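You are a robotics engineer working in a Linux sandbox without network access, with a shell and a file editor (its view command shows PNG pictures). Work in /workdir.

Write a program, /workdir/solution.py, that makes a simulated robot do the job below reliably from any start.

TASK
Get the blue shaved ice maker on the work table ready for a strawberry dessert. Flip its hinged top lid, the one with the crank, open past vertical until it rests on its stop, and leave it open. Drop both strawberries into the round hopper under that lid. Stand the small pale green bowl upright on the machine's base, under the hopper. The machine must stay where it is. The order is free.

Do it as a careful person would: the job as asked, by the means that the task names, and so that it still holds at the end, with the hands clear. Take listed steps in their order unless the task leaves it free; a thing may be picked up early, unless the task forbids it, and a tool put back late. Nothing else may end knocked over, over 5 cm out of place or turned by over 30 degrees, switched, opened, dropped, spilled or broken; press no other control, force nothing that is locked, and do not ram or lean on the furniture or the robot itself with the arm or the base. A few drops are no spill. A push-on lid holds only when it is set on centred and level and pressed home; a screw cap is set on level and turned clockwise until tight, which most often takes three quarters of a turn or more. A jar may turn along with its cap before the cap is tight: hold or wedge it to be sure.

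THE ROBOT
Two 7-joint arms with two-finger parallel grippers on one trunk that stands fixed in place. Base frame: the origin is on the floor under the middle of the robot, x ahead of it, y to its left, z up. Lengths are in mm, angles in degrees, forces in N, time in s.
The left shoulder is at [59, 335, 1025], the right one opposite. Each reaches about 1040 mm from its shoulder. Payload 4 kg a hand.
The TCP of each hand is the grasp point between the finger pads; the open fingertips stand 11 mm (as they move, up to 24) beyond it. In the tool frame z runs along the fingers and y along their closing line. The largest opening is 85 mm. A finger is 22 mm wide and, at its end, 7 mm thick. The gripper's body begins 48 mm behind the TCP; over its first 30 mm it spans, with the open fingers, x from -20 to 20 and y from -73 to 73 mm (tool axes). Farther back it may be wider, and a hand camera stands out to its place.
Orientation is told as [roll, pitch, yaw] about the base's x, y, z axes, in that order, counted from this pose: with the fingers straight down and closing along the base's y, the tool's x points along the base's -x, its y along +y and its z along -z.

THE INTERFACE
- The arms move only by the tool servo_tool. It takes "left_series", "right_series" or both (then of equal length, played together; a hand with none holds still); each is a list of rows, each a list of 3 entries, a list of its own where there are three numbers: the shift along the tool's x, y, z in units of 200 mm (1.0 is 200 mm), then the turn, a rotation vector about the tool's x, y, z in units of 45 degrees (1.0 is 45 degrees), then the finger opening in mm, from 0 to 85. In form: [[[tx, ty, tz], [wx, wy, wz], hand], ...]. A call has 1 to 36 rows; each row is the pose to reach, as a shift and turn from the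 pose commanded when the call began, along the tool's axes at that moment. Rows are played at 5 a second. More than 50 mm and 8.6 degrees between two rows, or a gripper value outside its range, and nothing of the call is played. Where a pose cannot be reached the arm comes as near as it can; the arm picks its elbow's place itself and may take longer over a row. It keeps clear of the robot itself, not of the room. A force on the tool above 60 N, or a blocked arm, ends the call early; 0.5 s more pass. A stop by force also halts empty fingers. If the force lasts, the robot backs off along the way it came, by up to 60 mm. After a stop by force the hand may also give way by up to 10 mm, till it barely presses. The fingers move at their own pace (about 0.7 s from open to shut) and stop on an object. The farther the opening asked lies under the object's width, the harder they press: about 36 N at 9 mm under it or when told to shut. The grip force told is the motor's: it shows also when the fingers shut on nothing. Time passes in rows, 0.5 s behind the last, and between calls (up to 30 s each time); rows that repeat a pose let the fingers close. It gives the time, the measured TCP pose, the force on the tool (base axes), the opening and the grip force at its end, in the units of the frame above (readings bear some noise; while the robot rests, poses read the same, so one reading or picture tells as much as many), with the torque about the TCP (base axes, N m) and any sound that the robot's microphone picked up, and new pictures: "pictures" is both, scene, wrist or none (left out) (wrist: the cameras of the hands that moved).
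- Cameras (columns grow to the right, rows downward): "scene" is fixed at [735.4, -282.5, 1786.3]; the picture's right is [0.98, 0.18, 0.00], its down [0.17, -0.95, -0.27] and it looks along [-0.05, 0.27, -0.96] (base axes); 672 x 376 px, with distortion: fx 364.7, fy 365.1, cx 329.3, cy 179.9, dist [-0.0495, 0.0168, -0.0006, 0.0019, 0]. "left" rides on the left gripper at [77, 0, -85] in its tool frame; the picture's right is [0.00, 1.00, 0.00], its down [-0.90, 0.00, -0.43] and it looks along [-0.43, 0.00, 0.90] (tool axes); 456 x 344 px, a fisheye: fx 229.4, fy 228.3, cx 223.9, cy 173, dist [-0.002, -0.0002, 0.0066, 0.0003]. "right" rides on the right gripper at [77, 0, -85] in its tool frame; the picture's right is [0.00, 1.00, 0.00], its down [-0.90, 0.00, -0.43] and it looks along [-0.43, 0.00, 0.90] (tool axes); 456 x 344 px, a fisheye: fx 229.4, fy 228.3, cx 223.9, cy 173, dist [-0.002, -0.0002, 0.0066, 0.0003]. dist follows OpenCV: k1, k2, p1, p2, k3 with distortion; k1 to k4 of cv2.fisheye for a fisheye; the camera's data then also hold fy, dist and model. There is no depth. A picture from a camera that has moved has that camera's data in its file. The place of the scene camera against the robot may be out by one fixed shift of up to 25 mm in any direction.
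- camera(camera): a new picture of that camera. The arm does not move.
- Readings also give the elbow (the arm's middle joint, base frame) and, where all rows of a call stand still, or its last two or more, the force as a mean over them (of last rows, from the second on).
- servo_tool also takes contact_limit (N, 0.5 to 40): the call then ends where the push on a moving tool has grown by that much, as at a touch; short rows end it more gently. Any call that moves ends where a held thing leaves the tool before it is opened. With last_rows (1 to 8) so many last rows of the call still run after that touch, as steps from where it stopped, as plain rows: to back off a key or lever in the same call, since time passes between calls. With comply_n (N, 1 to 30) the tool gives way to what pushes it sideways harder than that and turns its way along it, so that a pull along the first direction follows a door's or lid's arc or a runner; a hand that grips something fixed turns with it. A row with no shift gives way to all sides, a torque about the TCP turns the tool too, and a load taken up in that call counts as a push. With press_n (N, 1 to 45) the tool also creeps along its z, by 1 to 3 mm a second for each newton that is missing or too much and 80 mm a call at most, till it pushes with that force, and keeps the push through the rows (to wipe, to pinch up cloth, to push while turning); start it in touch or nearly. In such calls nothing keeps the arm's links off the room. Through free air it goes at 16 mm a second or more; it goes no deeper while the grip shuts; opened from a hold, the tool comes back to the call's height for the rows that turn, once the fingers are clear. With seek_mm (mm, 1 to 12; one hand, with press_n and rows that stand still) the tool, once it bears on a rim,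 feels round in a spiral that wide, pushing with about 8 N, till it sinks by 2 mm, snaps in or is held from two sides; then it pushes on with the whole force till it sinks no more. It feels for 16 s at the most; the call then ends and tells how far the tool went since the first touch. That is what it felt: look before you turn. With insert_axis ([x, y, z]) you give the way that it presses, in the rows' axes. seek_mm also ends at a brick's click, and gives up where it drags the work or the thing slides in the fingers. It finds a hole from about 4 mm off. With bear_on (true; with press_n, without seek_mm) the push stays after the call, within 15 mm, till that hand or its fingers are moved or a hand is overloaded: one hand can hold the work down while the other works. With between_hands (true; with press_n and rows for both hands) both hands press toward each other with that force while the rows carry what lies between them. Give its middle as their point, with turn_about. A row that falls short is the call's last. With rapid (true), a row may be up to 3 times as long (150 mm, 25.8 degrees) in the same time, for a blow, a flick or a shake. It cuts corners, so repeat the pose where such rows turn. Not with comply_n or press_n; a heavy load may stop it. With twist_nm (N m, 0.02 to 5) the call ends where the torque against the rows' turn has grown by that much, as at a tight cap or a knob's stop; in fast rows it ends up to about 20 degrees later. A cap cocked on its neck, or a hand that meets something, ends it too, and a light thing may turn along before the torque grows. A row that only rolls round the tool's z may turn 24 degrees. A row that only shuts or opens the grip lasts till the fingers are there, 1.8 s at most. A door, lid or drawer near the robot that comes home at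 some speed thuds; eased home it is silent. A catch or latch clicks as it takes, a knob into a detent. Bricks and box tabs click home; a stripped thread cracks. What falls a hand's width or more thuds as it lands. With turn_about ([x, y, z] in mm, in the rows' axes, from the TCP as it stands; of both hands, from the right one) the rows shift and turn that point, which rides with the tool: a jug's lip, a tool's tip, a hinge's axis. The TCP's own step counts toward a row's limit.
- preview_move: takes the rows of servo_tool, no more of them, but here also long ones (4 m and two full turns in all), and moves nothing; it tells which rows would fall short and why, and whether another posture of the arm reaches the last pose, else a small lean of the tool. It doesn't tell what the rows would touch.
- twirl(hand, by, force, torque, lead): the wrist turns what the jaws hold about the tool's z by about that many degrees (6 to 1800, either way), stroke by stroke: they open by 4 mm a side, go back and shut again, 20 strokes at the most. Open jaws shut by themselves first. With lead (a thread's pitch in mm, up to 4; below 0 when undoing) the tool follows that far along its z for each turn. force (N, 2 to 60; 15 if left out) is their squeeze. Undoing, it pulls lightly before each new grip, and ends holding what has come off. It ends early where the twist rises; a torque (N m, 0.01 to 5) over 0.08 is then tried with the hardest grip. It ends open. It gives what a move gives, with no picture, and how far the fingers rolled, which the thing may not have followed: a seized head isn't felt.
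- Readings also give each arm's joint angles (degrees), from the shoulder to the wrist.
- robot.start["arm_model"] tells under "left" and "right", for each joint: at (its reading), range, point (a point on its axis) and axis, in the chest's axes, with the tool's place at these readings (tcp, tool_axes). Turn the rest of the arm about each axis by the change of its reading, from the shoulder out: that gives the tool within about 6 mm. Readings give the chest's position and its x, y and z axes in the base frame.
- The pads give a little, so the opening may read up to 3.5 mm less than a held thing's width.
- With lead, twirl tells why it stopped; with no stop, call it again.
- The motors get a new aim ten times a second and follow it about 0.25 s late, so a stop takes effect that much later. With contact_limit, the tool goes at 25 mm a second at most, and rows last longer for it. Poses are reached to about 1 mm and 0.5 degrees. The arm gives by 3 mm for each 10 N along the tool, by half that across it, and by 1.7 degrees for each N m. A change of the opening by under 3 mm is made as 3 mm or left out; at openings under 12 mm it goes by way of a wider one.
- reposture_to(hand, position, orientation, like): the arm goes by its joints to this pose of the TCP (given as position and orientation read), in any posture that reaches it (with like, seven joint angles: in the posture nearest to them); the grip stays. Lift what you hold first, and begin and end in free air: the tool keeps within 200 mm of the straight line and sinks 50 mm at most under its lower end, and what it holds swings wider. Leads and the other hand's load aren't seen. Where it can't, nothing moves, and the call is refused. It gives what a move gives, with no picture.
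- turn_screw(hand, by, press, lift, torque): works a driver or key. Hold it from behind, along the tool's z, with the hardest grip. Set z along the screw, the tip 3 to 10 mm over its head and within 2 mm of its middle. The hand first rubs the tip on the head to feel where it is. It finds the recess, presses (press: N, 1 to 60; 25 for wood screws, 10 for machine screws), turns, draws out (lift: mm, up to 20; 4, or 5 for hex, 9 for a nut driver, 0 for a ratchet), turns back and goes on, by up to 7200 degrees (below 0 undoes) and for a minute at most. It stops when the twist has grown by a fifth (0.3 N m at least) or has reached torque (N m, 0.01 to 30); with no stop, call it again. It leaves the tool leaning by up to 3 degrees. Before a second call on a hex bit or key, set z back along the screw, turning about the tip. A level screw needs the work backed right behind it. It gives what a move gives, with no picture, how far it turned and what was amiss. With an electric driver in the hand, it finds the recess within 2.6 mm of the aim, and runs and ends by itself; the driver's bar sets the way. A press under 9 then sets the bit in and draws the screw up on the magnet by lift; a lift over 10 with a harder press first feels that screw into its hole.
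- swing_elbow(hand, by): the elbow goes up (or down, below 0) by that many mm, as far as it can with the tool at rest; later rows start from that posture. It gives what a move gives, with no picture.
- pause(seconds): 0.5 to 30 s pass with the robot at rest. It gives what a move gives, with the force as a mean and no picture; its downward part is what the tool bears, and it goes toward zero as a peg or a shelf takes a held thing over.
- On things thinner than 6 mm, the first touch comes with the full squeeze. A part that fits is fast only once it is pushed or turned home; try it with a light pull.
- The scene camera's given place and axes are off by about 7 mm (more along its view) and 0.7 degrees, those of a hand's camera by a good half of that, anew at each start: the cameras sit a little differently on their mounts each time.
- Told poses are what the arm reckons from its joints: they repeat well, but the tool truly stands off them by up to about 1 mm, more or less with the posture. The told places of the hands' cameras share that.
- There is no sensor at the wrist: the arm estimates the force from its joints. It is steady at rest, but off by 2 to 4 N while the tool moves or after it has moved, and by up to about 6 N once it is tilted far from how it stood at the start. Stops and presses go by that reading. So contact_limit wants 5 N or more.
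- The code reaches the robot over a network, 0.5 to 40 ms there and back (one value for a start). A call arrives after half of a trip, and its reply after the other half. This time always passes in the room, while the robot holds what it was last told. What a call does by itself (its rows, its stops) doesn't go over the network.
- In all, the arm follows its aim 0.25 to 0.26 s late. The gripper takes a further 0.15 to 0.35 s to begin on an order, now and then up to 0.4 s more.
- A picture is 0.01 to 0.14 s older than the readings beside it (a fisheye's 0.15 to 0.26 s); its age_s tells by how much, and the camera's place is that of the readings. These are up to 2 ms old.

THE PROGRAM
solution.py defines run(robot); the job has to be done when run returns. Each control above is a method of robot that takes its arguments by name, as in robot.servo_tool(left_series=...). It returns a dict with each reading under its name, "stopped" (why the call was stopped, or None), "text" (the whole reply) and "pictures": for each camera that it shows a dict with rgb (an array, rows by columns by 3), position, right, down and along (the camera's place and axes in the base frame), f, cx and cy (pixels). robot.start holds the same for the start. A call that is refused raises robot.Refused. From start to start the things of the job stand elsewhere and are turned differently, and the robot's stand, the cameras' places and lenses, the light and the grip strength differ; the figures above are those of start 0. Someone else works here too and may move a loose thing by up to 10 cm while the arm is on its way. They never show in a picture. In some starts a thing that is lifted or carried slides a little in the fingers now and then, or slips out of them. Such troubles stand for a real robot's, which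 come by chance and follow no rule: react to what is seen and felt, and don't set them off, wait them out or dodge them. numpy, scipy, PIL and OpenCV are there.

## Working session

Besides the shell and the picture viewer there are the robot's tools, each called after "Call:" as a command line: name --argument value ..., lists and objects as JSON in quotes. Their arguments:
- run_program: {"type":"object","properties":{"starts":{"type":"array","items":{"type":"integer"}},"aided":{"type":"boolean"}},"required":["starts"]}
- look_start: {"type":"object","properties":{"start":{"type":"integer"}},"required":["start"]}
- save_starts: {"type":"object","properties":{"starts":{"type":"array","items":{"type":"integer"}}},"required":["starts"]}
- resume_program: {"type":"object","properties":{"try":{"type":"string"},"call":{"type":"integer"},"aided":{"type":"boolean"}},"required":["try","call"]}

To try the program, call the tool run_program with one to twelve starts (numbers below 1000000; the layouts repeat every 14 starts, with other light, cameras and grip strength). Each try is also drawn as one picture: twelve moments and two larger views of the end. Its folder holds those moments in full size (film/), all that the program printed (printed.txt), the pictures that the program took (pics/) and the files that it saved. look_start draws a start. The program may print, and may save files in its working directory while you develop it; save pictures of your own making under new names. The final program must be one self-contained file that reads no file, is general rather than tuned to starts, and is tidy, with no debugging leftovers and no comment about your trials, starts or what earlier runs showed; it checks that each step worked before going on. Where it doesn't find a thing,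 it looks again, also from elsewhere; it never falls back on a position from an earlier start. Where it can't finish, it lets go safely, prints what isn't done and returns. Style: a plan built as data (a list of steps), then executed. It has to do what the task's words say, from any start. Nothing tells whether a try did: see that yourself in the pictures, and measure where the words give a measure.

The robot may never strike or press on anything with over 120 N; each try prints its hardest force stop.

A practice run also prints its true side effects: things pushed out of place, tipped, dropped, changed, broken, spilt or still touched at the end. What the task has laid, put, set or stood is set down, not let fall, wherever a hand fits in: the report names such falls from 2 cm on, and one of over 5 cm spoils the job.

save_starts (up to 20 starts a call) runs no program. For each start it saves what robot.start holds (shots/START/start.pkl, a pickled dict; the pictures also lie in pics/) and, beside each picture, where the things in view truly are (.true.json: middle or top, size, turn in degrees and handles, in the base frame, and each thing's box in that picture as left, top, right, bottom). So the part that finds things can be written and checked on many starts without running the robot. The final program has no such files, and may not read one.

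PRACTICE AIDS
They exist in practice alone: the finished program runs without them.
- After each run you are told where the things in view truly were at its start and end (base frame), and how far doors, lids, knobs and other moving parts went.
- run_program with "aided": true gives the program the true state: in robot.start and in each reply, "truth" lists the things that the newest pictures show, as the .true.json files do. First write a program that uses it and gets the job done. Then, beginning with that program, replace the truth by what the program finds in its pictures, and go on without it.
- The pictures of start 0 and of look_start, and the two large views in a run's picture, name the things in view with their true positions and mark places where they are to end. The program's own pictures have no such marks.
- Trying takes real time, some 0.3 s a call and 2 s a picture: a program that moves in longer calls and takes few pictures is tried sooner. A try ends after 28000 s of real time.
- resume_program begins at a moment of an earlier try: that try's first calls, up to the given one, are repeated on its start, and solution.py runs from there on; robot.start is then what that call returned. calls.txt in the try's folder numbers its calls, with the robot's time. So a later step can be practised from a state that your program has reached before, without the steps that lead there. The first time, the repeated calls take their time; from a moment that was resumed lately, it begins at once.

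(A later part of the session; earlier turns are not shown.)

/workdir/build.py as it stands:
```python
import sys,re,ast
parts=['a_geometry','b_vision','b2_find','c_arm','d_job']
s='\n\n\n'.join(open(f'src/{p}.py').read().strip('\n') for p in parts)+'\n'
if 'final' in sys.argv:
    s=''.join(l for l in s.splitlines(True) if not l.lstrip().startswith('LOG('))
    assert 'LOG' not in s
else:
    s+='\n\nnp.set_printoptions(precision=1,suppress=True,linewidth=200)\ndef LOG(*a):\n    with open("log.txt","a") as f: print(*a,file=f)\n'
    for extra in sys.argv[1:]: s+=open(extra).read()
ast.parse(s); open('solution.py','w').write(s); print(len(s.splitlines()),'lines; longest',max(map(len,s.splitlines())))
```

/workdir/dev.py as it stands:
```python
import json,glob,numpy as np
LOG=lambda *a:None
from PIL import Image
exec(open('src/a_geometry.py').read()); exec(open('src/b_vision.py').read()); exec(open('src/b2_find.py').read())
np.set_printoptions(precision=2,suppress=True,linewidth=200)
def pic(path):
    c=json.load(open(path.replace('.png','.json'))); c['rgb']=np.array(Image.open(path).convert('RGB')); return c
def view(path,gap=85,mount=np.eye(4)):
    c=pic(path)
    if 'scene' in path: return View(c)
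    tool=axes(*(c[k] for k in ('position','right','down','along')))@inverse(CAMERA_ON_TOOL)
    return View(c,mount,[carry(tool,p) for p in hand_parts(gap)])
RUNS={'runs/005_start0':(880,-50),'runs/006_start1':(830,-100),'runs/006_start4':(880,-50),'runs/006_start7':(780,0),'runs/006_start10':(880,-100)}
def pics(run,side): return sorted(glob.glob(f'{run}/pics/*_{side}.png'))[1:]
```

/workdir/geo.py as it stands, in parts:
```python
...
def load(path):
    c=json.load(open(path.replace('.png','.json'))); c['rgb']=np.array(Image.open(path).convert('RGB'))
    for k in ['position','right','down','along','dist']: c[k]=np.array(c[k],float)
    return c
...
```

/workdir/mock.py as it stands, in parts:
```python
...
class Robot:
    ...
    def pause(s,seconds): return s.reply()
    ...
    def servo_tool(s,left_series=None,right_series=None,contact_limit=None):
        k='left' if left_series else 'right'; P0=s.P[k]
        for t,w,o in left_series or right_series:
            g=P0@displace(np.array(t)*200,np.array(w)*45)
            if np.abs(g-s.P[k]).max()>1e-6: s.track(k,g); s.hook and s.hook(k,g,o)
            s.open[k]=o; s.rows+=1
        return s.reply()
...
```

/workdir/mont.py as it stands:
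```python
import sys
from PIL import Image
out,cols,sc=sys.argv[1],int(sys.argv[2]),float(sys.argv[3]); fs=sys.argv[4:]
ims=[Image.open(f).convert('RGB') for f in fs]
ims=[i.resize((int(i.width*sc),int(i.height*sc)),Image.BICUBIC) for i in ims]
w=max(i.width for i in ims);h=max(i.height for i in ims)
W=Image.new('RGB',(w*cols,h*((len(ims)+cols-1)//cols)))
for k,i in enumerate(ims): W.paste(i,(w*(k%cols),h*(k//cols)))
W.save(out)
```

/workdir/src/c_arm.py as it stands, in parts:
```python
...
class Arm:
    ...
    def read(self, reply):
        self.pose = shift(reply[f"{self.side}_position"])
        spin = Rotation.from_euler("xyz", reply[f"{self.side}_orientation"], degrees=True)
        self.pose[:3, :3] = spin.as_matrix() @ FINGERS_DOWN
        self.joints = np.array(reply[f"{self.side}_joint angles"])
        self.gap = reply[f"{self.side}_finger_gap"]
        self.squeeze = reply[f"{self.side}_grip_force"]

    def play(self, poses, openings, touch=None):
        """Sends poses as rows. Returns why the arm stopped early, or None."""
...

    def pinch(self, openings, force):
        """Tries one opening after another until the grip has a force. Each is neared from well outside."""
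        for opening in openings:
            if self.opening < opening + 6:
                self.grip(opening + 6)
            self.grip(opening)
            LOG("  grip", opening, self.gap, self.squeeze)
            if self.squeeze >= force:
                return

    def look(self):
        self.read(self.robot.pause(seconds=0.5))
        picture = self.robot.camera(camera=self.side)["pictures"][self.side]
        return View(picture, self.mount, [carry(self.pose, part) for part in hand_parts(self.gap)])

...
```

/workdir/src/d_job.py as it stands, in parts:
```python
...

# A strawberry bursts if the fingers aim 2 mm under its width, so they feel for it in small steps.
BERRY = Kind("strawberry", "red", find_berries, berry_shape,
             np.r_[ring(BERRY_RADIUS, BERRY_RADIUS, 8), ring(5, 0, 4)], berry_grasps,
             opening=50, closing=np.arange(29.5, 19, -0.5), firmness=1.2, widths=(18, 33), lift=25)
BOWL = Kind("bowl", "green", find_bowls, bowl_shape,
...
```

Call:
run_program --starts '[102,111,109,116,106]'

```text
start 102: the program ran to its end; ended at 183 s after 93 calls; force stops 0; side effects: berry broken; berry broken; picture: runs/017_start102/film.png
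truly, at the start (base frame, mm): ice hopper lid middle [880.0, -53.0, 920.0], turned to -0.0 degrees (shut 0.0, open 95.0); strawberry middle [811.0, 72.0, 725.0], turned -162.0 degrees; ice hopper top [880.0, -50.0, 853.0], turned 0.0 degrees; strawberry middle [931.0, 107.0, 725.0], turned 125.0 degrees; small side bowl middle [844.0, -310.0, 731.0], turned 72.0 degrees; shaved ice stand top [880.0, -70.0, 722.0], turned 0.0 degrees
truly, at the end (base frame, mm): ice hopper lid middle [880.0, -53.0, 920.0], turned to -0.0 degrees (shut 0.0, open 95.0); strawberry middle [811.0, 72.0, 725.0], turned -162.0 degrees; strawberry middle [931.0, 108.0, 725.0], turned 125.0 degrees; small side bowl middle [844.0, -310.0, 731.0], turned 72.0 degrees
truly, parts that move: ice hopper lid turns from 0 (shut) to 95 (open) degrees: -0 at the start, -0 to -0 on the way, -0 at the end; shaved ice crank turns from 0 (shut) to 360 (open) degrees: -0 at the start, -0 to -0 on the way, -0 at the end; dumpling press leaf turns from 0 (shut) to 180 (open) degrees: -0 at the start, -0 to -0 on the way, -0 at the end

start 111: the program ran to its end; ended at 206 s after 108 calls; force stops 0; side effects: berry broken; berry broken; picture: runs/017_start111/film.png
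truly, at the start (base frame, mm): ice hopper lid middle [830.0, -53.0, 920.0], turned to -0.0 degrees (shut 0.0, open 95.0); strawberry middle [796.0, 280.0, 725.0], turned -158.0 degrees; strawberry middle [766.0, 355.0, 725.0], turned -106.0 degrees; small side bowl middle [828.0, -428.0, 731.0], turned 52.0 degrees; shaved ice stand top [830.0, -70.0, 722.0], turned 0.0 degrees
truly, at the end (base frame, mm): ice hopper lid middle [830.0, -53.0, 920.0], turned to -0.0 degrees (shut 0.0, open 95.0); strawberry middle [796.0, 280.0, 725.0], turned -158.0 degrees; strawberry middle [766.0, 354.0, 725.0], turned -110.0 degrees; small side bowl middle [828.0, -428.0, 731.0], turned 52.0 degrees; shaved ice stand top [830.0, -70.0, 722.0], turned 0.0 degrees
truly, parts that move: ice hopper lid turns from 0 (shut) to 95 (open) degrees: -0 at the start, -0 to -0 on the way, -0 at the end; shaved ice crank turns from 0 (shut) to 360 (open) degrees: -0 at the start, -0 to -0 on the way, -0 at the end; dumpling press leaf turns from 0 (shut) to 180 (open) degrees: -0 at the start, -0 to -0 on the way, -0 at the end

start 109: the program ran to its end; ended at 202 s after 106 calls; force stops 0; side effects: berry broken; picture: runs/017_start109/film.png
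truly, at the start (base frame, mm): ice hopper lid middle [830.0, -53.0, 920.0], turned to -0.0 degrees (shut 0.0, open 95.0); strawberry middle [734.0, 152.0, 725.0], turned -78.0 degrees; ice hopper top [830.0, -50.0, 853.0], turned 0.0 degrees; strawberry middle [807.0, 220.0, 725.0], turned -110.0 degrees; small side bowl middle [829.0, -392.0, 731.0], turned -117.0 degrees; shaved ice stand top [830.0, -70.0, 722.0], turned 0.0 degrees
truly, at the end (base frame, mm): ice hopper lid middle [830.0, -53.0, 920.0], turned to -0.0 degrees (shut 0.0, open 95.0); strawberry middle [734.0, 152.0, 725.0], turned -77.0 degrees; strawberry middle [807.0, 220.0, 725.0], turned -112.0 degrees; small side bowl middle [829.0, -392.0, 731.0], turned -117.0 degrees; shaved ice stand top [830.0, -70.0, 722.0], turned 0.0 degrees
truly, parts that move: ice hopper lid turns from 0 (shut) to 95 (open) degrees: -0 at the start, -0 to -0 on the way, -0 at the end; shaved ice crank turns from 0 (shut) to 360 (open) degrees: -0 at the start, -0 to -0 on the way, -0 at the end; dumpling press leaf turns from 0 (shut) to 180 (open) degrees: -0 at the start, -0 to -0 on the way, -0 at the end

start 116: the program ran to its end; ended at 218 s after 115 calls; force stops 0; side effects: none; picture: runs/017_start116/film.png
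truly, at the start (base frame, mm): ice hopper lid middle [880.0, -53.0, 920.0], turned to -0.0 degrees (shut 0.0, open 95.0); strawberry middle [811.0, 72.0, 725.0], turned -162.0 degrees; ice hopper top [880.0, -50.0, 853.0], turned 0.0 degrees; strawberry middle [931.0, 107.0, 725.0], turned 125.0 degrees; small side bowl middle [844.0, -310.0, 731.0], turned 72.0 degrees; shaved ice stand top [880.0, -70.0, 722.0], turned 0.0 degrees
truly, at the end (base frame, mm): ice hopper lid middle [880.0, -53.0, 920.0], turned to -0.0 degrees (shut 0.0, open 95.0); strawberry middle [812.0, 71.0, 725.0], turned -162.0 degrees; strawberry middle [932.0, 107.0, 725.0], turned 124.0 degrees; small side bowl middle [844.0, -310.0, 731.0], turned 72.0 degrees
truly, parts that move: ice hopper lid turns from 0 (shut) to 95 (open) degrees: -0 at the start, -0 to -0 on the way, -0 at the end; shaved ice crank turns from 0 (shut) to 360 (open) degrees: -0 at the start, -0 to -0 on the way, -0 at the end; dumpling press leaf turns from 0 (shut) to 180 (open) degrees: -0 at the start, -0 to -0 on the way, -0 at the end

start 106: the program ran to its end; ended at 218 s after 114 calls; force stops 0; side effects: none; picture: runs/017_start106/film.png
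truly, at the start (base frame, mm): ice hopper lid middle [830.0, -103.0, 920.0], turned to -0.0 degrees (shut 0.0, open 95.0); strawberry middle [693.0, 19.0, 725.0], turned 26.0 degrees; ice hopper top [830.0, -100.0, 853.0], turned 0.0 degrees; strawberry middle [680.0, 301.0, 725.0], turned -83.0 degrees; small side bowl middle [873.0, -271.0, 731.0], turned 170.0 degrees; shaved ice stand top [830.0, -120.0, 722.0], turned 0.0 degrees
truly, at the end (base frame, mm): ice hopper lid middle [830.0, -103.0, 920.0], turned to -0.0 degrees (shut 0.0, open 95.0); strawberry middle [693.0, 19.0, 725.0], turned 24.0 degrees; strawberry middle [681.0, 299.0, 725.0], turned -82.0 degrees; small side bowl middle [873.0, -271.0, 731.0], turned 170.0 degrees; shaved ice stand top [830.0, -120.0, 722.0], turned 0.0 degrees
truly, parts that move: ice hopper lid turns from 0 (shut) to 95 (open) degrees: -0 at the start, -0 to -0 on the way, -0 at the end; shaved ice crank turns from 0 (shut) to 360 (open) degrees: -0 at the start, -0 to -0 on the way, -0 at the end; dumpling press leaf turns from 0 (shut) to 180 (open) degrees: -0 at the start, -0 to -0 on the way, -0 at the end
```

```bash
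cd /workdir && grep CRUSH runs/017_*/log.txt | sed 's/runs.017_start//; s/.log.txt:CRUSH//'
```

```text
102 27.5:27.2/0.1 27.0:27.2/0.1 26.5:26.9/0.4 26.0:26.9/0.4 25.5:26.3/2.0 25.0:26.0/2.5 24.5:24.1/0.0
102 27.5:27.2/0.7 27.0:27.2/0.2 26.5:26.9/0.8 26.0:26.9/1.0 25.5:26.0/0.2 25.0:24.9/0.1 24.5:24.9/0.0 24.0:24.1/0.1 23.5:24.1/1.7 23.0:24.1/0.9 22.5:22.7/0.1
106 27.5:27.3/0.0 27.0:27.3/0.1 26.5:26.5/0.0 26.0:26.5/0.1 25.5:25.7/0.3 25.0:25.7/1.0 24.5:25.4/1.4 24.0:25.4/2.4 23.5:25.0/2.8 23.0:24.6/5.8 22.5:24.6/5.0 22.0:24.2/6.3 21.5:24.2/7.7
106 27.5:28.1/0.1 27.0:27.3/0.2 26.5:27.3/0.0 26.0:26.9/1.5 25.5:26.5/1.6 25.0:26.5/2.9 24.5:26.1/3.5 24.0:25.7/6.8 23.5:25.7/5.4 23.0:25.7/6.8 22.5:25.7/7.4 22.0:25.4/10.2 21.5:25.0/13.4
109 27.5:27.2/0.1 27.0:27.2/0.0 26.5:26.3/0.1 26.0:26.3/0.1 25.5:25.5/0.4 25.0:25.5/0.2 24.5:25.2/1.1 24.0:24.9/1.9 23.5:24.4/2.8 23.0:24.4/3.2 22.5:24.4/3.7 22.0:24.1/6.5 21.5:23.5/7.7
109 27.5:28.0/0.0 27.0:26.9/0.0 26.5:26.9/0.0 26.0:26.3/0.6 25.5:26.0/1.8 25.0:25.2/5.8 24.5:25.5/3.2 24.0:25.5/3.6 23.5:24.1/0.2
111 27.5:27.3/0.0 27.0:27.3/0.0 26.5:26.5/0.0 26.0:26.5/0.1 25.5:25.1/0.1 25.0:25.1/0.1 24.5:24.8/1.0 24.0:24.3/1.8 23.5:24.3/2.9 23.0:24.3/3.5 22.5:23.5/6.6 22.0:23.2/4.1 21.5:31.3/1.0
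111 27.5:28.1/0.1 27.0:26.7/0.1 26.5:26.7/0.1 26.0:25.9/0.3 25.5:25.9/0.0 25.0:25.7/1.8 24.5:25.1/1.5 24.0:25.1/2.4 23.5:24.8/2.8 23.0:23.2/0.1
116 27.5:27.2/0.0 27.0:27.2/0.2 26.5:26.7/0.9 26.0:26.7/0.5 25.5:26.5/1.8 25.0:26.0/2.4 24.5:26.0/2.6 24.0:26.0/3.7 23.5:25.6/5.3 23.0:25.6/4.9 22.5:25.2/7.1 22.0:25.2/7.5 21.5:24.8/10.4
116 27.5:27.6/0.0 27.0:27.2/0.5 26.5:27.2/0.2 26.0:26.7/1.4 25.5:26.5/2.1 25.0:26.5/2.5 24.5:26.5/3.8 24.0:26.0/5.6 23.5:26.0/4.8 23.0:25.6/7.6 22.5:25.6/7.2 22.0:25.6/7.5 21.5:25.2/10.9
```

```bash
cd /workdir && cat > solution.py <<'E'
import numpy as np
def run(robot):
    def g(os):
        return robot.servo_tool(left_series=[[[0,0,0],[0,0,0],float(o)] for o in os])
    for o in (24.5,24.8):
      for d in (29,29.5,30,30.5,31,32,34,38,45):
        out=[]
        for k in range(5):
            a=g([d]*3); r=g([o]*5)
            out.append(f"{a['left_finger_gap']}>{r['left_finger_gap']}/{r['left_grip_force']}")
        print(o,d,*out)
    g([50]*3)
E
```

```text
(no output)
```

Call:
resume_program --try "011_start111" --call 54

```text
start 111: the program ran to its end; ended at 421 s after 181 calls; force stops 0; side effects: none; picture: runs/018_start111/film.png
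truly, at the start (base frame, mm): ice hopper lid middle [830.0, -53.0, 920.0], turned to -0.0 degrees (shut 0.0, open 95.0); strawberry middle [796.0, 280.0, 725.0], turned -158.0 degrees; strawberry middle [766.0, 355.0, 725.0], turned -106.0 degrees; small side bowl middle [828.0, -428.0, 731.0], turned 52.0 degrees; shaved ice stand top [830.0, -70.0, 722.0], turned 0.0 degrees
truly, at the end (base frame, mm): ice hopper lid middle [830.0, 20.0, 974.0], turned to 95.0 degrees (shut 0.0, open 95.0); strawberry middle [796.0, 280.0, 725.0], turned -158.0 degrees; ice hopper top [830.0, -50.0, 853.0], turned 0.0 degrees; strawberry middle [765.0, 355.0, 725.0], turned -113.0 degrees; small side bowl middle [828.0, -428.0, 731.0], turned 52.0 degrees; shaved ice stand top [830.0, -70.0, 722.0], turned 0.0 degrees; folded dumpling skin middle [975.0, 400.0, 714.0], turned -90.0 degrees; dumpling press middle [983.0, 280.0, 719.0], turned -90.0 degrees; dumpling press leaf middle [1037.0, 280.0, 721.0], turned to -0.0 degrees (shut 0.0, open 180.0); rice ball mould middle [1032.0, 520.0, 730.0], turned -90.0 degrees; matcha bowl middle [1020.0, 130.0, 746.0], turned -90.0 degrees; rice ball plunger middle [983.0, 619.0, 735.0], turned -90.0 degrees; cooked rice portion middle [1120.0, 410.0, 735.0], turned -90.0 degrees; soy sauce dish middle [1120.0, 410.0, 719.0], turned -90.0 degrees; shaved ice crank middle [873.0, 54.0, 968.0], turned to -0.2 degrees (shut 0.0, open 360.0); bamboo tea whisk middle [990.0, 30.0, 762.0], turned -90.0 degrees
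truly, parts that move: ice hopper lid turns from 0 (shut) to 95 (open) degrees: -0 at the start, -0 to 95 on the way, 95 at the end; dumpling press leaf turns from 0 (shut) to 180 (open) degrees: -0 at the start, -0 to -0 on the way, -0 at the end; shaved ice crank turns from 0 (shut) to 360 (open) degrees: -0.2 at the start, -0.2 to -0.2 on the way, -0.2 at the end
24.5 29 29.2>25.7/2.4 28.9>24.8/5.9 28.9>24.8/5.4 28.9>24.8/5.2 28.9>24.8/5.9
24.5 29.5 29.7>24.8/5.8 29.7>24.8/5.8 29.7>24.8/5.3 29.7>25.7/2.0 29.2>25.1/2.3
24.5 30 29.7>25.1/1.2 30.0>25.7/1.0 30.5>25.1/1.2 29.7>25.1/0.9 30.0>25.1/0.5
24.5 30.5 30.0>24.8/1.9 30.5>25.1/0.7 30.8>25.1/0.7 30.8>25.1/1.2 31.3>24.8/1.5
24.5 31 31.6>24.8/1.1 30.8>24.8/0.7 30.8>25.1/0.2 30.8>25.1/0.1 31.3>24.8/1.2
24.5 32 32.4>24.8/1.3 31.6>24.8/1.2 32.1>25.1/0.4 32.1>25.1/1.0 32.1>24.8/1.4
24.5 34 34.3>24.8/0.9 33.5>24.8/0.6 34.0>24.8/1.0 34.0>25.1/0.9 34.0>24.8/1.7
24.5 38 38.3>24.8/1.2 37.5>24.8/0.9 38.1>24.8/0.7 38.1>25.1/0.3 38.1>25.1/0.3
24.5 45 45.1>24.8/1.5 45.6>24.8/1.1 44.8>24.8/0.4 44.8>25.1/0.3 44.8>25.1/0.7
24.8 29 29.2>25.1/0.5 29.2>25.1/0.2 29.2>25.1/0.0 29.2>25.1/0.1 29.2>25.1/0.0
24.8 29.5 29.2>25.1/0.1 29.2>25.1/0.1 29.2>25.1/0.1 29.2>25.1/0.1 29.2>25.1/0.1
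24.8 30 30.5>25.1/0.0 30.5>25.1/0.1 30.5>25.1/0.1 30.5>25.1/0.0 30.5>25.1/0.1
24.8 30.5 30.5>25.1/0.1 30.5>25.1/0.0 30.5>25.1/0.0 30.5>25.1/0.0 30.5>25.1/0.1
24.8 31 31.3>25.1/0.1 31.3>25.1/0.1 31.3>25.1/0.1 31.3>25.1/0.1 31.3>25.1/0.2
24.8 32 32.1>25.1/0.1 32.1>25.1/0.1 32.1>25.1/0.2 32.1>25.1/0.0 32.1>25.1/0.0
24.8 34 34.0>25.1/0.1 34.0>25.1/0.1 34.0>25.1/0.0 34.0>25.1/0.0 34.0>25.1/0.0
24.8 38 38.1>25.1/0.0 38.1>25.1/0.1 38.1>25.1/0.0 38.1>25.1/0.1 38.1>25.1/0.0
24.8 45 45.1>25.1/0.0 45.1>25.1/0.1 45.1>25.1/0.1 45.1>25.1/0.0 45.1>25.1/0.1
```

```bash
cd /workdir && tail -2 runs/018_start111/calls.txt; cat > solution.py <<'E'
import numpy as np
def run(robot):
    def g(os):
        return robot.servo_tool(left_series=[[[0,0,0],[0,0,0],float(o)] for o in os])
    o=23.7; res={}
    ds=(27.5,28,28.5,29,29.5,30,31,32,34,38,45)
    for k in range(9):
      for d in ds:
        a=g([d]*3); r=g([o]*5)
        res.setdefault(d,[]).append(f"{r['left_finger_gap']}/{r['left_grip_force']}")
    for d in ds: print(d,*res[d])
    g([50]*3)
E
```

```text
234 419.5 s servo_tool
235 421.2 s servo_tool
```

Call:
resume_program --try "018_start111" --call 120

```text
start 111: the program ran to its end; ended at 553 s after 199 calls; force stops 0; side effects: berry broken; picture: runs/019_start111/film.png
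truly, at the start (base frame, mm): ice hopper lid middle [830.0, -53.0, 920.0], turned to -0.0 degrees (shut 0.0, open 95.0); strawberry middle [796.0, 280.0, 725.0], turned -158.0 degrees; strawberry middle [766.0, 355.0, 725.0], turned -106.0 degrees; small side bowl middle [828.0, -428.0, 731.0], turned 52.0 degrees; shaved ice stand top [830.0, -70.0, 722.0], turned 0.0 degrees
truly, at the end (base frame, mm): ice hopper lid middle [830.0, 20.0, 974.0], turned to 95.0 degrees (shut 0.0, open 95.0); strawberry middle [796.0, 280.0, 725.0], turned -158.0 degrees; ice hopper top [830.0, -50.0, 853.0], turned 0.0 degrees; strawberry middle [765.0, 355.0, 725.0], turned -113.0 degrees; small side bowl middle [828.0, -428.0, 731.0], turned 52.0 degrees; shaved ice stand top [830.0, -70.0, 722.0], turned 0.0 degrees; folded dumpling skin middle [975.0, 400.0, 714.0], turned -90.0 degrees; dumpling press middle [983.0, 280.0, 719.0], turned -90.0 degrees; dumpling press leaf middle [1037.0, 280.0, 721.0], turned to -0.0 degrees (shut 0.0, open 180.0); rice ball mould middle [1032.0, 520.0, 730.0], turned -90.0 degrees; matcha bowl middle [1020.0, 130.0, 746.0], turned -90.0 degrees; rice ball plunger middle [983.0, 619.0, 735.0], turned -90.0 degrees; cooked rice portion middle [1120.0, 410.0, 735.0], turned -90.0 degrees; soy sauce dish middle [1120.0, 410.0, 719.0], turned -90.0 degrees; shaved ice crank middle [873.0, 54.0, 968.0], turned to -0.2 degrees (shut 0.0, open 360.0); bamboo tea whisk middle [990.0, 30.0, 762.0], turned -90.0 degrees
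truly, parts that move: ice hopper lid turns from 0 (shut) to 95 (open) degrees: -0 at the start, -0 to 95 on the way, 95 at the end; dumpling press leaf turns from 0 (shut) to 180 (open) degrees: -0 at the start, -0 to -0 on the way, -0 at the end; shaved ice crank turns from 0 (shut) to 360 (open) degrees: -0.2 at the start, -0.2 to -0.2 on the way, -0.2 at the end
27.5 24.8/1.6 23.5/0.0 23.5/0.1 23.5/0.1 23.5/0.1 23.5/0.1 23.5/0.1 23.5/0.1 23.5/0.0
28 24.3/2.6 23.5/0.0 23.5/0.1 23.5/0.1 23.5/0.0 23.5/0.0 23.5/0.1 23.5/0.2 23.5/0.1
28.5 23.5/0.0 23.5/0.1 23.5/0.1 23.5/0.1 23.5/0.0 23.5/0.1 23.5/0.1 23.5/0.1 23.5/0.0
29 23.5/0.1 23.5/0.0 23.5/0.0 23.5/0.0 23.5/0.1 23.5/0.1 23.5/0.0 23.5/0.1 23.5/0.0
29.5 23.5/0.1 23.5/0.2 23.5/0.1 23.5/0.0 23.5/0.1 23.5/0.1 23.5/0.1 23.5/0.1 23.5/0.1
30 23.5/0.0 23.5/0.1 23.5/0.1 23.5/0.1 23.5/0.1 23.5/0.0 23.5/0.1 23.5/0.1 23.5/0.0
31 23.5/0.1 23.5/0.0 23.5/0.1 23.5/0.2 23.5/0.0 23.5/0.1 23.5/0.0 23.5/0.0 23.5/0.0
32 23.5/0.1 23.5/0.1 23.5/0.0 23.5/0.1 23.5/0.2 23.5/0.1 23.5/0.1 23.5/0.1 23.5/0.0
34 23.5/0.2 23.5/0.1 23.5/0.0 23.5/0.0 23.5/0.1 23.5/0.1 23.5/0.0 23.5/0.0 23.5/0.1
38 23.5/0.2 23.5/0.0 23.5/0.1 23.5/0.0 23.5/0.0 23.5/0.2 23.5/0.0 23.5/0.0 23.5/0.0
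45 23.5/0.0 23.5/0.1 23.5/0.1 23.5/0.0 23.5/0.0 23.5/0.1 23.5/0.0 23.5/0.0 23.5/0.0
```

```bash
cd /workdir && python - <<'E'
p='src/c_arm.py'; s=open(p).read()
a=s.index('    def pinch('); b=s.index('    def look(self):')
s=s[:a]+'''    def pinch(self, openings, force):
        """Tries one opening after another, each from well outside, until the grip has a force and keeps it."""
        for opening in openings:
            self.play([self.aim] * 7, [max(self.opening, opening + 5)] * 2 + [opening] * 5)
            LOG("  grip", round(opening, 2), self.gap, self.squeeze)
            if self.squeeze >= force:
                self.read(self.robot.pause(seconds=1))
                LOG("  kept", self.gap, self.squeeze)
                if self.squeeze >= 0.6 * force:
                    return

'''+s[b:]
open(p,'w').write(s)
p='src/d_job.py'; s=open(p).read()
s=s.replace("closing=np.arange(29.5, 19, -0.5), firmness=1.2","closing=np.arange(29.5, 20, -0.35), firmness=0.95")
s=s.replace("# A strawberry bursts if the fingers aim 2 mm under its width, so they feel for it in small steps.","# A strawberry is light and bruises easily, so the fingers feel for it in small steps and barely press.")
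open(p,'w').write(s)
E
python build.py
```

```text
1117 lines; longest 152
```

Call:
run_program --starts '[120,121,122,123,124,125,126,127]'

```text
start 120: the program ran to its end; ended at 324 s after 151 calls; force stops 0; side effects: none; picture: runs/020_start120/film.png
truly, at the start (base frame, mm): ice hopper lid middle [830.0, -103.0, 920.0], turned to -0.0 degrees (shut 0.0, open 95.0); strawberry middle [693.0, 19.0, 725.0], turned 26.0 degrees; strawberry middle [680.0, 301.0, 725.0], turned -83.0 degrees; small side bowl middle [873.0, -271.0, 731.0], turned 170.0 degrees; shaved ice stand top [830.0, -120.0, 722.0], turned 0.0 degrees
truly, at the end (base frame, mm): ice hopper lid middle [830.0, -30.0, 974.0], turned to 95.0 degrees (shut 0.0, open 95.0); strawberry middle [828.0, -116.0, 866.0], turned -93.0 degrees; ice hopper top [830.0, -100.0, 853.0], turned 0.0 degrees; strawberry middle [848.0, -94.0, 866.0], turned 116.0 degrees; small side bowl middle [840.0, -83.0, 743.0], turned -178.0 degrees
truly, parts that move: ice hopper lid turns from 0 (shut) to 95 (open) degrees: -0 at the start, -0 to 95 on the way, 95 at the end; shaved ice crank turns from 0 (shut) to 360 (open) degrees: -0 at the start, -0.3 to -0 on the way, -0.3 at the end; dumpling press leaf turns from 0 (shut) to 180 (open) degrees: -0 at the start, -0 to -0 on the way, -0 at the end
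The machine is ready.

start 121: the program ran to its end; ended at 335 s after 162 calls; force stops 0; side effects: none; picture: runs/020_start121/film.png
truly, at the start (base frame, mm): ice hopper lid middle [830.0, -53.0, 920.0], turned to -0.0 degrees (shut 0.0, open 95.0); strawberry middle [764.0, 71.0, 725.0], turned 31.0 degrees; strawberry middle [832.0, 384.0, 725.0], turned 173.0 degrees; small side bowl middle [843.0, -286.0, 731.0], turned -119.0 degrees; shaved ice stand top [830.0, -70.0, 722.0], turned 0.0 degrees
truly, at the end (base frame, mm): ice hopper lid middle [830.0, 20.0, 974.0], turned to 95.0 degrees (shut 0.0, open 95.0); strawberry middle [807.0, -35.0, 868.0], turned 49.0 degrees; ice hopper top [830.0, -50.0, 853.0], turned 0.0 degrees; strawberry middle [843.0, -26.0, 867.0], turned -105.0 degrees; small side bowl middle [831.0, -68.0, 743.0], turned -106.0 degrees
truly, parts that move: ice hopper lid turns from 0 (shut) to 95 (open) degrees: -0 at the start, -0 to 95 on the way, 95 at the end; shaved ice crank turns from 0 (shut) to 360 (open) degrees: -0 at the start, -0.3 to -0 on the way, -0.3 at the end; dumpling press leaf turns from 0 (shut) to 180 (open) degrees: -0 at the start, -0 to -0 on the way, -0 at the end; hot water unlock key slides from 0 (shut) to 2 (open) mm: -0 at the start, -0 to -0 on the way, -0 at the end
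The machine is ready.

start 122: the program ran to its end; ended at 345 s after 165 calls; force stops 0; side effects: none; picture: runs/020_start122/film.png
truly, at the start (base frame, mm): ice hopper lid middle [880.0, -103.0, 920.0], turned to -0.0 degrees (shut 0.0, open 95.0); strawberry middle [845.0, 282.0, 725.0], turned -29.0 degrees; ice hopper top [880.0, -100.0, 853.0], turned 0.0 degrees; strawberry middle [941.0, 114.0, 725.0], turned 84.0 degrees; small side bowl middle [837.0, -536.0, 731.0], turned 138.0 degrees; shaved ice stand top [880.0, -120.0, 722.0], turned 0.0 degrees
truly, at the end (base frame, mm): ice hopper lid middle [880.0, -30.0, 974.0], turned to 95.0 degrees (shut 0.0, open 95.0); strawberry middle [897.0, -81.0, 866.0], turned 1.0 degrees; ice hopper top [880.0, -100.0, 853.0], turned 0.0 degrees; strawberry middle [862.0, -110.0, 867.0], turned 101.0 degrees; small side bowl middle [883.0, -120.0, 743.0], turned 147.0 degrees
truly, parts that move: ice hopper lid turns from 0 (shut) to 95 (open) degrees: -0 at the start, -0 to 95 on the way, 95 at the end; shaved ice crank turns from 0 (shut) to 360 (open) degrees: -0 at the start, -0.3 to -0 on the way, -0.3 at the end; dumpling press leaf turns from 0 (shut) to 180 (open) degrees: -0 at the start, -0 to -0 on the way, -0 at the end
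The machine is ready.

start 123: the program ran to its end; ended at 339 s after 159 calls; force stops 0; side effects: none; picture: runs/020_start123/film.png
truly, at the start (base frame, mm): ice hopper lid middle [830.0, -53.0, 920.0], turned to -0.0 degrees (shut 0.0, open 95.0); strawberry middle [734.0, 152.0, 725.0], turned -78.0 degrees; strawberry middle [807.0, 220.0, 725.0], turned -110.0 degrees; small side bowl middle [829.0, -392.0, 731.0], turned -117.0 degrees; shaved ice stand top [830.0, -70.0, 722.0], turned 0.0 degrees
truly, at the end (base frame, mm): ice hopper lid middle [830.0, 20.0, 974.0], turned to 95.0 degrees (shut 0.0, open 95.0); strawberry middle [834.0, -75.0, 867.0], turned -33.0 degrees; ice hopper top [830.0, -50.0, 853.0], turned 0.0 degrees; strawberry middle [825.0, -25.0, 868.0], turned 131.0 degrees; small side bowl middle [831.0, -70.0, 743.0], turned -104.0 degrees; shaved ice stand top [830.0, -70.0, 722.0], turned 0.0 degrees
truly, parts that move: ice hopper lid turns from 0 (shut) to 95 (open) degrees: -0 at the start, -0 to 95 on the way, 95 at the end; shaved ice crank turns from 0 (shut) to 360 (open) degrees: -0 at the start, -0.2 to -0 on the way, -0.2 at the end; dumpling press leaf turns from 0 (shut) to 180 (open) degrees: -0 at the start, -0 to -0 on the way, -0 at the end
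The machine is ready.

start 124: the program ran to its end; ended at 346 s after 163 calls; force stops 0; side effects: none; picture: runs/020_start124/film.png
truly, at the start (base frame, mm): ice hopper lid middle [830.0, -53.0, 920.0], turned to -0.0 degrees (shut 0.0, open 95.0); strawberry middle [830.0, 198.0, 725.0], turned 34.0 degrees; ice hopper top [830.0, -50.0, 853.0], turned 0.0 degrees; strawberry middle [841.0, 377.0, 725.0], turned -16.0 degrees; small side bowl middle [743.0, -372.0, 731.0], turned -28.0 degrees; shaved ice stand top [830.0, -70.0, 722.0], turned 0.0 degrees
truly, at the end (base frame, mm): ice hopper lid middle [830.0, 20.0, 974.0], turned to 95.0 degrees (shut 0.0, open 95.0); strawberry middle [823.0, -50.0, 866.0], turned 91.0 degrees; ice hopper top [830.0, -50.0, 853.0], turned 0.0 degrees; strawberry middle [849.0, -39.0, 867.0], turned 44.0 degrees; small side bowl middle [831.0, -68.0, 743.0], turned -15.0 degrees
truly, parts that move: ice hopper lid turns from 0 (shut) to 95 (open) degrees: -0 at the start, -0 to 95 on the way, 95 at the end; shaved ice crank turns from 0 (shut) to 360 (open) degrees: -0 at the start, -0.2 to -0 on the way, -0.2 at the end; dumpling press leaf turns from 0 (shut) to 180 (open) degrees: -0 at the start, -0 to -0 on the way, -0 at the end
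The machine is ready.

start 125: the program ran to its end; ended at 438 s after 232 calls; force stops 0; side effects: none; picture: runs/020_start125/film.png
truly, at the start (base frame, mm): ice hopper lid middle [830.0, -53.0, 920.0], turned to -0.0 degrees (shut 0.0, open 95.0); strawberry middle [796.0, 280.0, 725.0], turned -158.0 degrees; ice hopper top [830.0, -50.0, 853.0], turned 0.0 degrees; strawberry middle [766.0, 355.0, 725.0], turned -106.0 degrees; small side bowl middle [828.0, -428.0, 731.0], turned 52.0 degrees; shaved ice stand top [830.0, -70.0, 722.0], turned 0.0 degrees
truly, at the end (base frame, mm): ice hopper lid middle [830.0, 20.0, 974.0], turned to 95.0 degrees (shut 0.0, open 95.0); strawberry middle [840.0, -24.0, 867.0], turned -90.0 degrees; ice hopper top [830.0, -50.0, 853.0], turned 0.0 degrees; strawberry middle [837.0, -53.0, 868.0], turned -107.0 degrees; small side bowl middle [828.0, -428.0, 731.0], turned 52.0 degrees
truly, parts that move: ice hopper lid turns from 0 (shut) to 95 (open) degrees: -0 at the start, -0 to 95 on the way, 95 at the end; shaved ice crank turns from 0 (shut) to 360 (open) degrees: -0 at the start, -0.2 to -0 on the way, -0.2 at the end; dumpling press leaf turns from 0 (shut) to 180 (open) degrees: -0 at the start, -0 to -0 on the way, -0 at the end
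Trouble while trying to stand the bowl on the base under the hopper: the bowl is no longer there
Trouble while trying to stand the bowl on the base under the hopper: the bowl is no longer there
Trouble while trying to stand the bowl on the base under the hopper: the bowl is no longer there
Trouble while trying to stand the bowl on the base under the hopper: the bowl is no longer there
Trouble while trying to stand the bowl on the base under the hopper: the bowl is no longer there
Not done: stand the bowl on the base under the hopper

start 126: the program ran to its end; ended at 320 s after 157 calls; force stops 0; side effects: none; picture: runs/020_start126/film.png
truly, at the start (base frame, mm): ice hopper lid middle [880.0, -53.0, 920.0], turned to -0.0 degrees (shut 0.0, open 95.0); strawberry middle [825.0, 81.0, 725.0], turned -178.0 degrees; ice hopper top [880.0, -50.0, 853.0], turned 0.0 degrees; strawberry middle [739.0, 207.0, 725.0], turned 144.0 degrees; small side bowl middle [920.0, -320.0, 731.0], turned 108.0 degrees; shaved ice stand top [880.0, -70.0, 722.0], turned 0.0 degrees
truly, at the end (base frame, mm): ice hopper lid middle [880.0, 20.0, 974.0], turned to 95.0 degrees (shut 0.0, open 95.0); strawberry middle [893.0, -34.0, 867.0], turned -110.0 degrees; ice hopper top [880.0, -50.0, 853.0], turned 0.0 degrees; strawberry middle [882.0, -73.0, 867.0], turned 126.0 degrees; small side bowl middle [883.0, -67.0, 743.0], turned 116.0 degrees
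truly, parts that move: ice hopper lid turns from 0 (shut) to 95 (open) degrees: -0 at the start, -0 to 95 on the way, 95 at the end; shaved ice crank turns from 0 (shut) to 360 (open) degrees: -0 at the start, -0.3 to -0 on the way, -0.3 at the end; dumpling press leaf turns from 0 (shut) to 180 (open) degrees: -0 at the start, -0 to -0 on the way, -0 at the end
The machine is ready.

start 127: the program ran to its end; ended at 350 s after 165 calls; force stops 0; side effects: none; picture: runs/020_start127/film.png
truly, at the start (base frame, mm): ice hopper lid middle [830.0, -103.0, 920.0], turned to -0.0 degrees (shut 0.0, open 95.0); strawberry middle [902.0, 63.0, 725.0], turned 172.0 degrees; ice hopper top [830.0, -100.0, 853.0], turned 0.0 degrees; strawberry middle [941.0, 381.0, 725.0], turned -72.0 degrees; small side bowl middle [812.0, -340.0, 731.0], turned -32.0 degrees; shaved ice stand top [830.0, -120.0, 722.0], turned 0.0 degrees
truly, at the end (base frame, mm): ice hopper lid middle [830.0, -30.0, 974.0], turned to 95.0 degrees (shut 0.0, open 95.0); strawberry middle [822.0, -106.0, 866.0], turned -75.0 degrees; ice hopper top [830.0, -100.0, 853.0], turned 0.0 degrees; strawberry middle [855.0, -111.0, 869.0], turned -80.0 degrees; small side bowl middle [831.0, -119.0, 743.0], turned -21.0 degrees
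truly, parts that move: ice hopper lid turns from 0 (shut) to 95 (open) degrees: -0 at the start, -0 to 95 on the way, 95 at the end; shaved ice crank turns from 0 (shut) to 360 (open) degrees: -0 at the start, -0.3 to -0 on the way, -0.3 at the end; dumpling press leaf turns from 0 (shut) to 180 (open) degrees: -0 at the start, -0 to -0 on the way, -0 at the end; hot water key slides from 0 (shut) to 2 (open) mm: -0 at the start, -0 to -0 on the way, -0 at the end; rice cooker start key slides from 0 (shut) to 2 (open) mm: -0 at the start, -0 to -0 on the way, -0 at the end; hot water unlock key slides from 0 (shut) to 2 (open) mm: -0 at the start, -0 to -0 on the way, -0 at the end
Trouble while trying to drop the other strawberry into the hopper: the strawberry is no longer there
The machine is ready.
```

```bash
cd /workdir && cat > grips.py <<'E'
import sys,glob
for f in sorted(glob.glob(f'runs/{sys.argv[1]}*/log.txt')):
    cur=[];lines=[]
    for l in open(f):
        w=l.split()
        if w[0]=='STEP':
            if cur: lines.append(cur)
            cur=[]
            if 'bowl' in l: break
        if w[0]=='grip' and float(w[3])>0.25: cur.append(f"{w[1]}:{w[2]}/{w[3]}")
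        if w[0] in('kept','hold'): cur.append(f"{w[0][0]}{w[1]}/{w[2]}")
    for c in lines: print(f.split('/')[1][9:],*c)
E
python grips.py 020
```

```text
120 25.65:25.6/0.7 24.95:25.3/0.9 24.6:25.6/0.9 24.25:25.3/1.7 k25.3/1.7 h25.3/1.7 h25.3/1.5 h25.3/1.5
120 27.05:27.2/0.3 26.35:26.9/0.9 26.0:26.9/0.6 25.65:26.4/1.6 k26.4/0.9 h26.4/0.9 h26.4/1.4 h26.4/1.5
121 26.7:26.8/0.8 26.35:26.8/0.3 26.0:26.4/1.4 k26.4/1.2 h26.4/1.2 h26.4/1.5 h26.4/1.8
121 25.65:26.0/0.4 25.3:26.0/0.6 24.95:25.6/1.4 k25.6/1.6 h25.6/1.6 h25.6/1.3 h25.6/1.4
122 26.7:26.8/0.7 26.35:26.8/0.6 26.0:26.8/1.4 k26.8/1.1 h26.8/1.1 h26.8/1.5 h26.8/1.0
122 25.65:26.0/0.9 24.95:25.6/1.1 k25.6/0.9 h25.6/0.9 h25.6/1.2 h25.6/1.0
123 26.0:26.3/1.0 k26.3/1.3 h26.3/1.3 h26.3/1.3 h26.3/0.8
123 24.6:24.8/1.6 k24.8/1.0 h24.8/1.0 h24.8/1.0 h24.8/1.0
124 26.35:26.7/0.3 26.0:26.7/0.4 25.65:26.4/0.4 25.3:26.0/1.5 k26.0/1.7 h26.0/1.7 h26.0/2.0 h26.0/1.8
124 25.65:26.0/0.7 25.3:26.0/0.3 24.95:25.7/1.4 k25.7/1.8 h25.7/1.8 h25.7/1.0 h25.7/1.3
125 24.6:25.0/0.8 24.25:25.0/0.9 23.9:25.0/1.6 k25.0/1.6 h25.0/1.6 h25.0/2.2 h25.0/1.4
125 25.65:25.6/1.1 k25.6/0.9 h25.6/0.9 h25.6/0.8 h25.6/1.1
126 26.7:26.6/0.4 26.35:26.6/0.4 26.0:26.3/1.4 k26.3/1.5 h26.3/1.5 h26.3/1.5 h26.3/1.2
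126 26.35:26.3/0.9 25.65:25.9/1.2 k25.9/1.4 h25.9/1.4 h25.9/1.5 h25.9/1.0
127 26.7:26.9/0.9 26.35:26.9/0.5 26.0:26.2/1.5 k26.2/1.0 h26.2/1.0 h26.2/1.4 h26.2/1.9
127 25.65:25.5/0.7 25.3:25.5/0.3 24.95:25.5/1.9 k25.5/1.1 h25.5/1.1 h25.5/1.5 h25.5/1.3
```

```bash
cd /workdir && sed -n '/stand the bowl/,$p' runs/020_start120/log.txt | cut -c1-160; echo; sed -n '/stand the bowl/,$p' runs/020_start125/log.txt | head -24| cut -c1-160; echo; sed -n '/drop the other/,/stand the/p' runs/020_start127/log.txt | grep -v grip | cut -c1-160; ls runs/020_start125/pics/*png | sed 's/.*\///' | tr '\n' ' '
```

```text
STEP stand the bowl on the base under the hopper 0
  sight
  sight ('b', 872.6, -270.7, 710.0, 0)
via home 35.0
  sight ('b', 872.4, -270.5, 710.0, 0)
  sight ('b', 872.1, -270.9, 710.0, 0)
  sight ('b', 872.2, -271.3, 710.0, 0)
  grip 0 6.1 27.5
  kept 6.1 27.7
  hold 6.1 27.7
  hold 6.1 27.1
  placing 8 15
  in hand [1.7 0.7 1.1] [ 0.6  2.  -0. ] 65
  hold 6.1 27.7
  placing 6 30
  hold 6.1 26.7
  down [ 0.3 -0.1  0.4]
  placed [  1.3 -18.4  12. ] 1.0
lid 94.7 [-0.2  0.1 -0.1] 0.68 [345, 336, 337, 329, 328, 427]
cover 1.01
cover 0.9
cover 0.01
  placed [10.5 18.9 12. ] 1.0

STEP stand the bowl on the base under the hopper 0
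  sight ('b', 826.6, -424.7, 710.0, 0)
  sight
  sight
via home -40.0
STEP stand the bowl on the base under the hopper 1
  sight
  sight ('b', 828.0, -426.1, 710.0, 0)
  sight
  sight
via home -40.0
STEP stand the bowl on the base under the hopper 2
  sight ('b', 826.9, -424.7, 710.0, 0)
  sight
  sight
via home -40.0
STEP stand the bowl on the base under the hopper 3
  sight
  sight ('b', 828.1, -425.9, 710.0, 0)
  sight
  sight
via home -40.0
STEP stand the bowl on the base under the hopper 4
  sight ('b', 826.9, -424.7, 710.0, 0)

STEP drop the other strawberry into the hopper 0
  sight ('s', 942.7, 376.4, 710.0, 0) ('s', 1026.2, -410.7, 710.0, 0) ('b', 810.5, -336.1, 710.0, 0)
  sight
  sight
lid 94.9 [-0.2 -0.4 -0.1] 0.81 [353, 343, 345, 343, 329, 423]
cover 0.83
STEP drop the other strawberry into the hopper 1
  sight ('s', 938.3, 380.7, 710.0, 0) ('b', 813.3, -343.5, 710.0, 0)
  sight ('s', 940.2, 380.9, 710.0, 0)
  sight ('s', 940.8, 380.5, 710.0, 0)
  sight ('s', 941.8, 380.5, 710.0, 0)
  kept 25.5 1.1
  hold 25.5 1.1
  hold 25.5 1.5
  drop 60 0
  hold 25.5 1.3
lid 94.9 [-0.8 -0.2 -0.1] 0.69 [210, 216, 215, 217, 213, 286]
cover 0.89
cover 0.79
STEP stand the bowl on the base under the hopper 0
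000_left.png 000_right.png 000_scene.png 005_scene.png 009_left.png 012_left.png 016_left.png 022_right.png 026_right.png 030_right.png 031_scene.png 044_right.png 045_scene.png 054_left.png 058_left.png 062_left.png 097_left.png 098_scene.png 103_left.png 107_left.png 110_left.png 137_left.png 138_scene.png 146_right.png 149_right.png 156_right.png 159_right.png 162_right.png 165_right.png 169_right.png 174_right.png 177_right.png 184_right.png 187_right.png 190_right.png 191_scene.png 196_right.png 199_right.png 206_right.png 209_right.png 212_right.png 216_right.png 219_right.png 224_right.png 227_right.png 234_right.png 237_right.png 240_right.png 241_scene.png 246_right.png 249_right.png 256_right.png 259_right.png 262_right.png 266_right.png 
```

```bash
cd /workdir && python -c "
import json
d=json.load(open('shots/3/pics/000_scene.true.json'))
d=d if isinstance(d,list) else d.get('things',d)
for t in (d if isinstance(d,list) else d.values()):
    if any(k in str(t) for k in ('stand','hopper\'','side bowl')): print(str(t)[:400])
"; cat tb.py; python mont.py /tmp/m.png 4 1 runs/020_start125/pics/{146,149,162,165}_right.png
```

```text
{'name': 'small side bowl', 'centre': [757.0, -188.0, 731.0], 'size': [97.0, 97.0, 42.0], 'yaw': 117.0, 'tilt': 0, 'foot_top_z': [710.0, 752.0], 'box': [423, 228, 469, 272]}
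{'name': 'shaved ice stand', 'top': [780.0, -20.0, 722.0], 'size': [116.0, 116.0], 'yaw': 0.0}
from dev import *
import time,pickle
mounts=pickle.load(open('mounts.pkl','rb'))
def truth(s):
    T={}
    for c in ['scene','left','right']:
        for t in json.load(open(f'shots/{s}/pics/000_{c}.true.json'))['things']: T[(t['name'],tuple(t.get('centre',t.get('top'))))]=t
    return np.array([k[1] for k in T if k[0]=='strawberry']),np.array([t['pivot']-HINGE for k,t in T.items() if k[0]=='ice hopper lid'][0]),np.array([k[1] for k in T if 'bowl' in k[0]][0])
def V(run,n,side,gap):
    m=mounts[(run,side)]; return view(f'{run}/pics/{n:03d}_{side}.png',gap,displace(m[:3],m[3:]))
tilt=lambda p:round(float(np.degrees(np.arccos(min(1,p[2,2])))),1)
if __name__=='__main__':
  run='runs/006_start1'; B,M,Bo=truth(1); mach=Machine(shift(M),95)
  for n,g in ((65,50),(71,50),(79,25),(101,50),(107,50),(115,25)):
    print(n,[(b[:3,3]-B[np.linalg.norm(B-b[:3,3],axis=1).argmin()])[:2] for b in find_berries(V(run,n,'left',g),mach)])
  for n,g in ((92,38),(95,38),(129,38),(132,38)):
    v=V(run,n,'left',g); print(n,count_in_hopper(v,mach),len(find_berries(v,mach))); m,f,al=measure_lid(v,mach); print(m.lid,f.values[:3],f.share,al)
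  for run,xy in RUNS.items():
    s=int(run.split('start')[1]); B,M,Bo=truth(s); mach=Machine(shift(M),95)
    for f in pics(run,'right')[-11:]:
        n=int(f.split('/')[-1][:3]); v=V(run,n,'right',85 if f==pics(run,'right')[-1] else 20)
        for w,a,b in find_bowls(v,mach):
            print(s,n,round(w),'|',*[f'{(p[:3,3]-M).round(1)} t{tilt(p)} s{ft.support} {ft.share:.2f} f{fl:.2f} |' for p,ft,fl in (a,b)])
    print('true',Bo-M)
```

View /tmp/m.png

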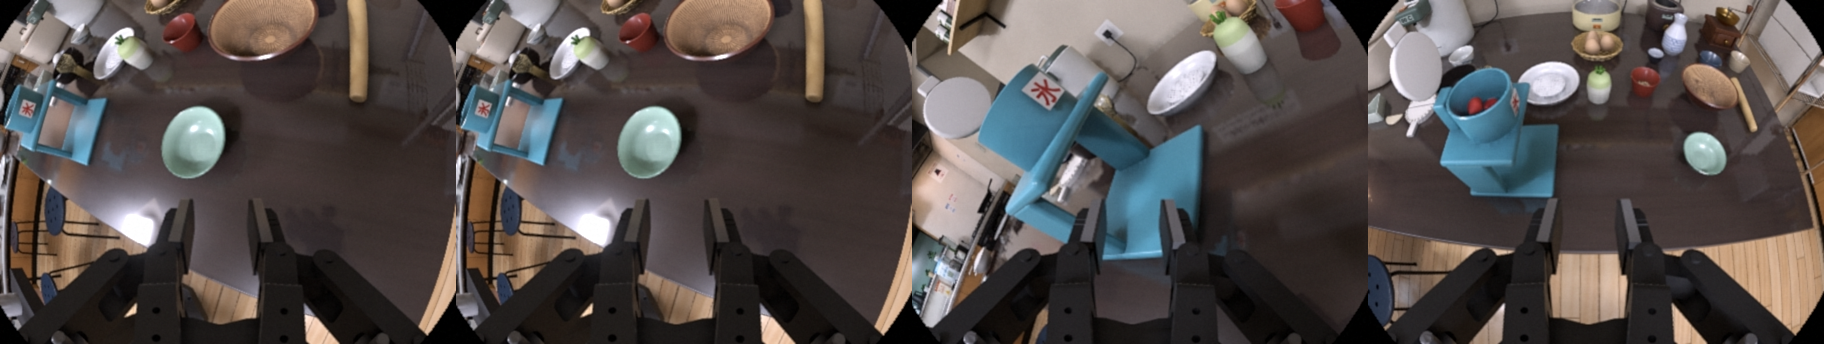

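```bash
cd /workdir && cat dev.py; cat > /tmp/col.py <<'E'
import sys; sys.path.insert(0,'/workdir')
from dev import *
v=view('runs/020_start125/pics/146_right.png',30)
r,g,b=v.image.transpose(2,0,1)+4
cold,verd,light=np.log(b/r),np.log(g/np.sqrt(r*b)),v.image.max(2)
sl=np.s_[100:185,155:235]
im=v.image[sl][...,::-1].astype(np.uint8)
t=[im]+[np.dstack([m[sl]*255]*3).astype(np.uint8) for m in (v.colours['green'],v.colours['blue'],v.colours['white'])]+[cv2.applyColorMap(np.clip(x[sl]*k,0,255).astype(np.uint8),cv2.COLORMAP_JET) for x,k in ((cold,500),(verd,1000))]
cv2.imwrite('/tmp/m.png',cv2.resize(np.hstack(t),None,fx=3.5,fy=3.5,interpolation=cv2.INTER_NEAREST))
s=np.s_[125:165,175:210]
print(np.percentile(cold[s],[5,50,95]).round(2).tolist(),np.percentile(verd[s],[5,50,95]).round(3).tolist())
E
python /tmp/col.py
```

```text
import json,glob,numpy as np
LOG=lambda *a:None
from PIL import Image
exec(open('src/a_geometry.py').read()); exec(open('src/b_vision.py').read()); exec(open('src/b2_find.py').read())
np.set_printoptions(precision=2,suppress=True,linewidth=200)
def pic(path):
    c=json.load(open(path.replace('.png','.json'))); c['rgb']=np.array(Image.open(path).convert('RGB')); return c
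def view(path,gap=85,mount=np.eye(4)):
    c=pic(path)
    if 'scene' in path: return View(c)
    tool=axes(*(c[k] for k in ('position','right','down','along')))@inverse(CAMERA_ON_TOOL)
    return View(c,mount,[carry(tool,p) for p in hand_parts(gap)])
RUNS={'runs/005_start0':(880,-50),'runs/006_start1':(830,-100),'runs/006_start4':(880,-50),'runs/006_start7':(780,0),'runs/006_start10':(880,-100)}
def pics(run,side): return sorted(glob.glob(f'{run}/pics/*_{side}.png'))[1:]
[0.08, 0.13, 0.14] [0.042, 0.089, 0.14]
```

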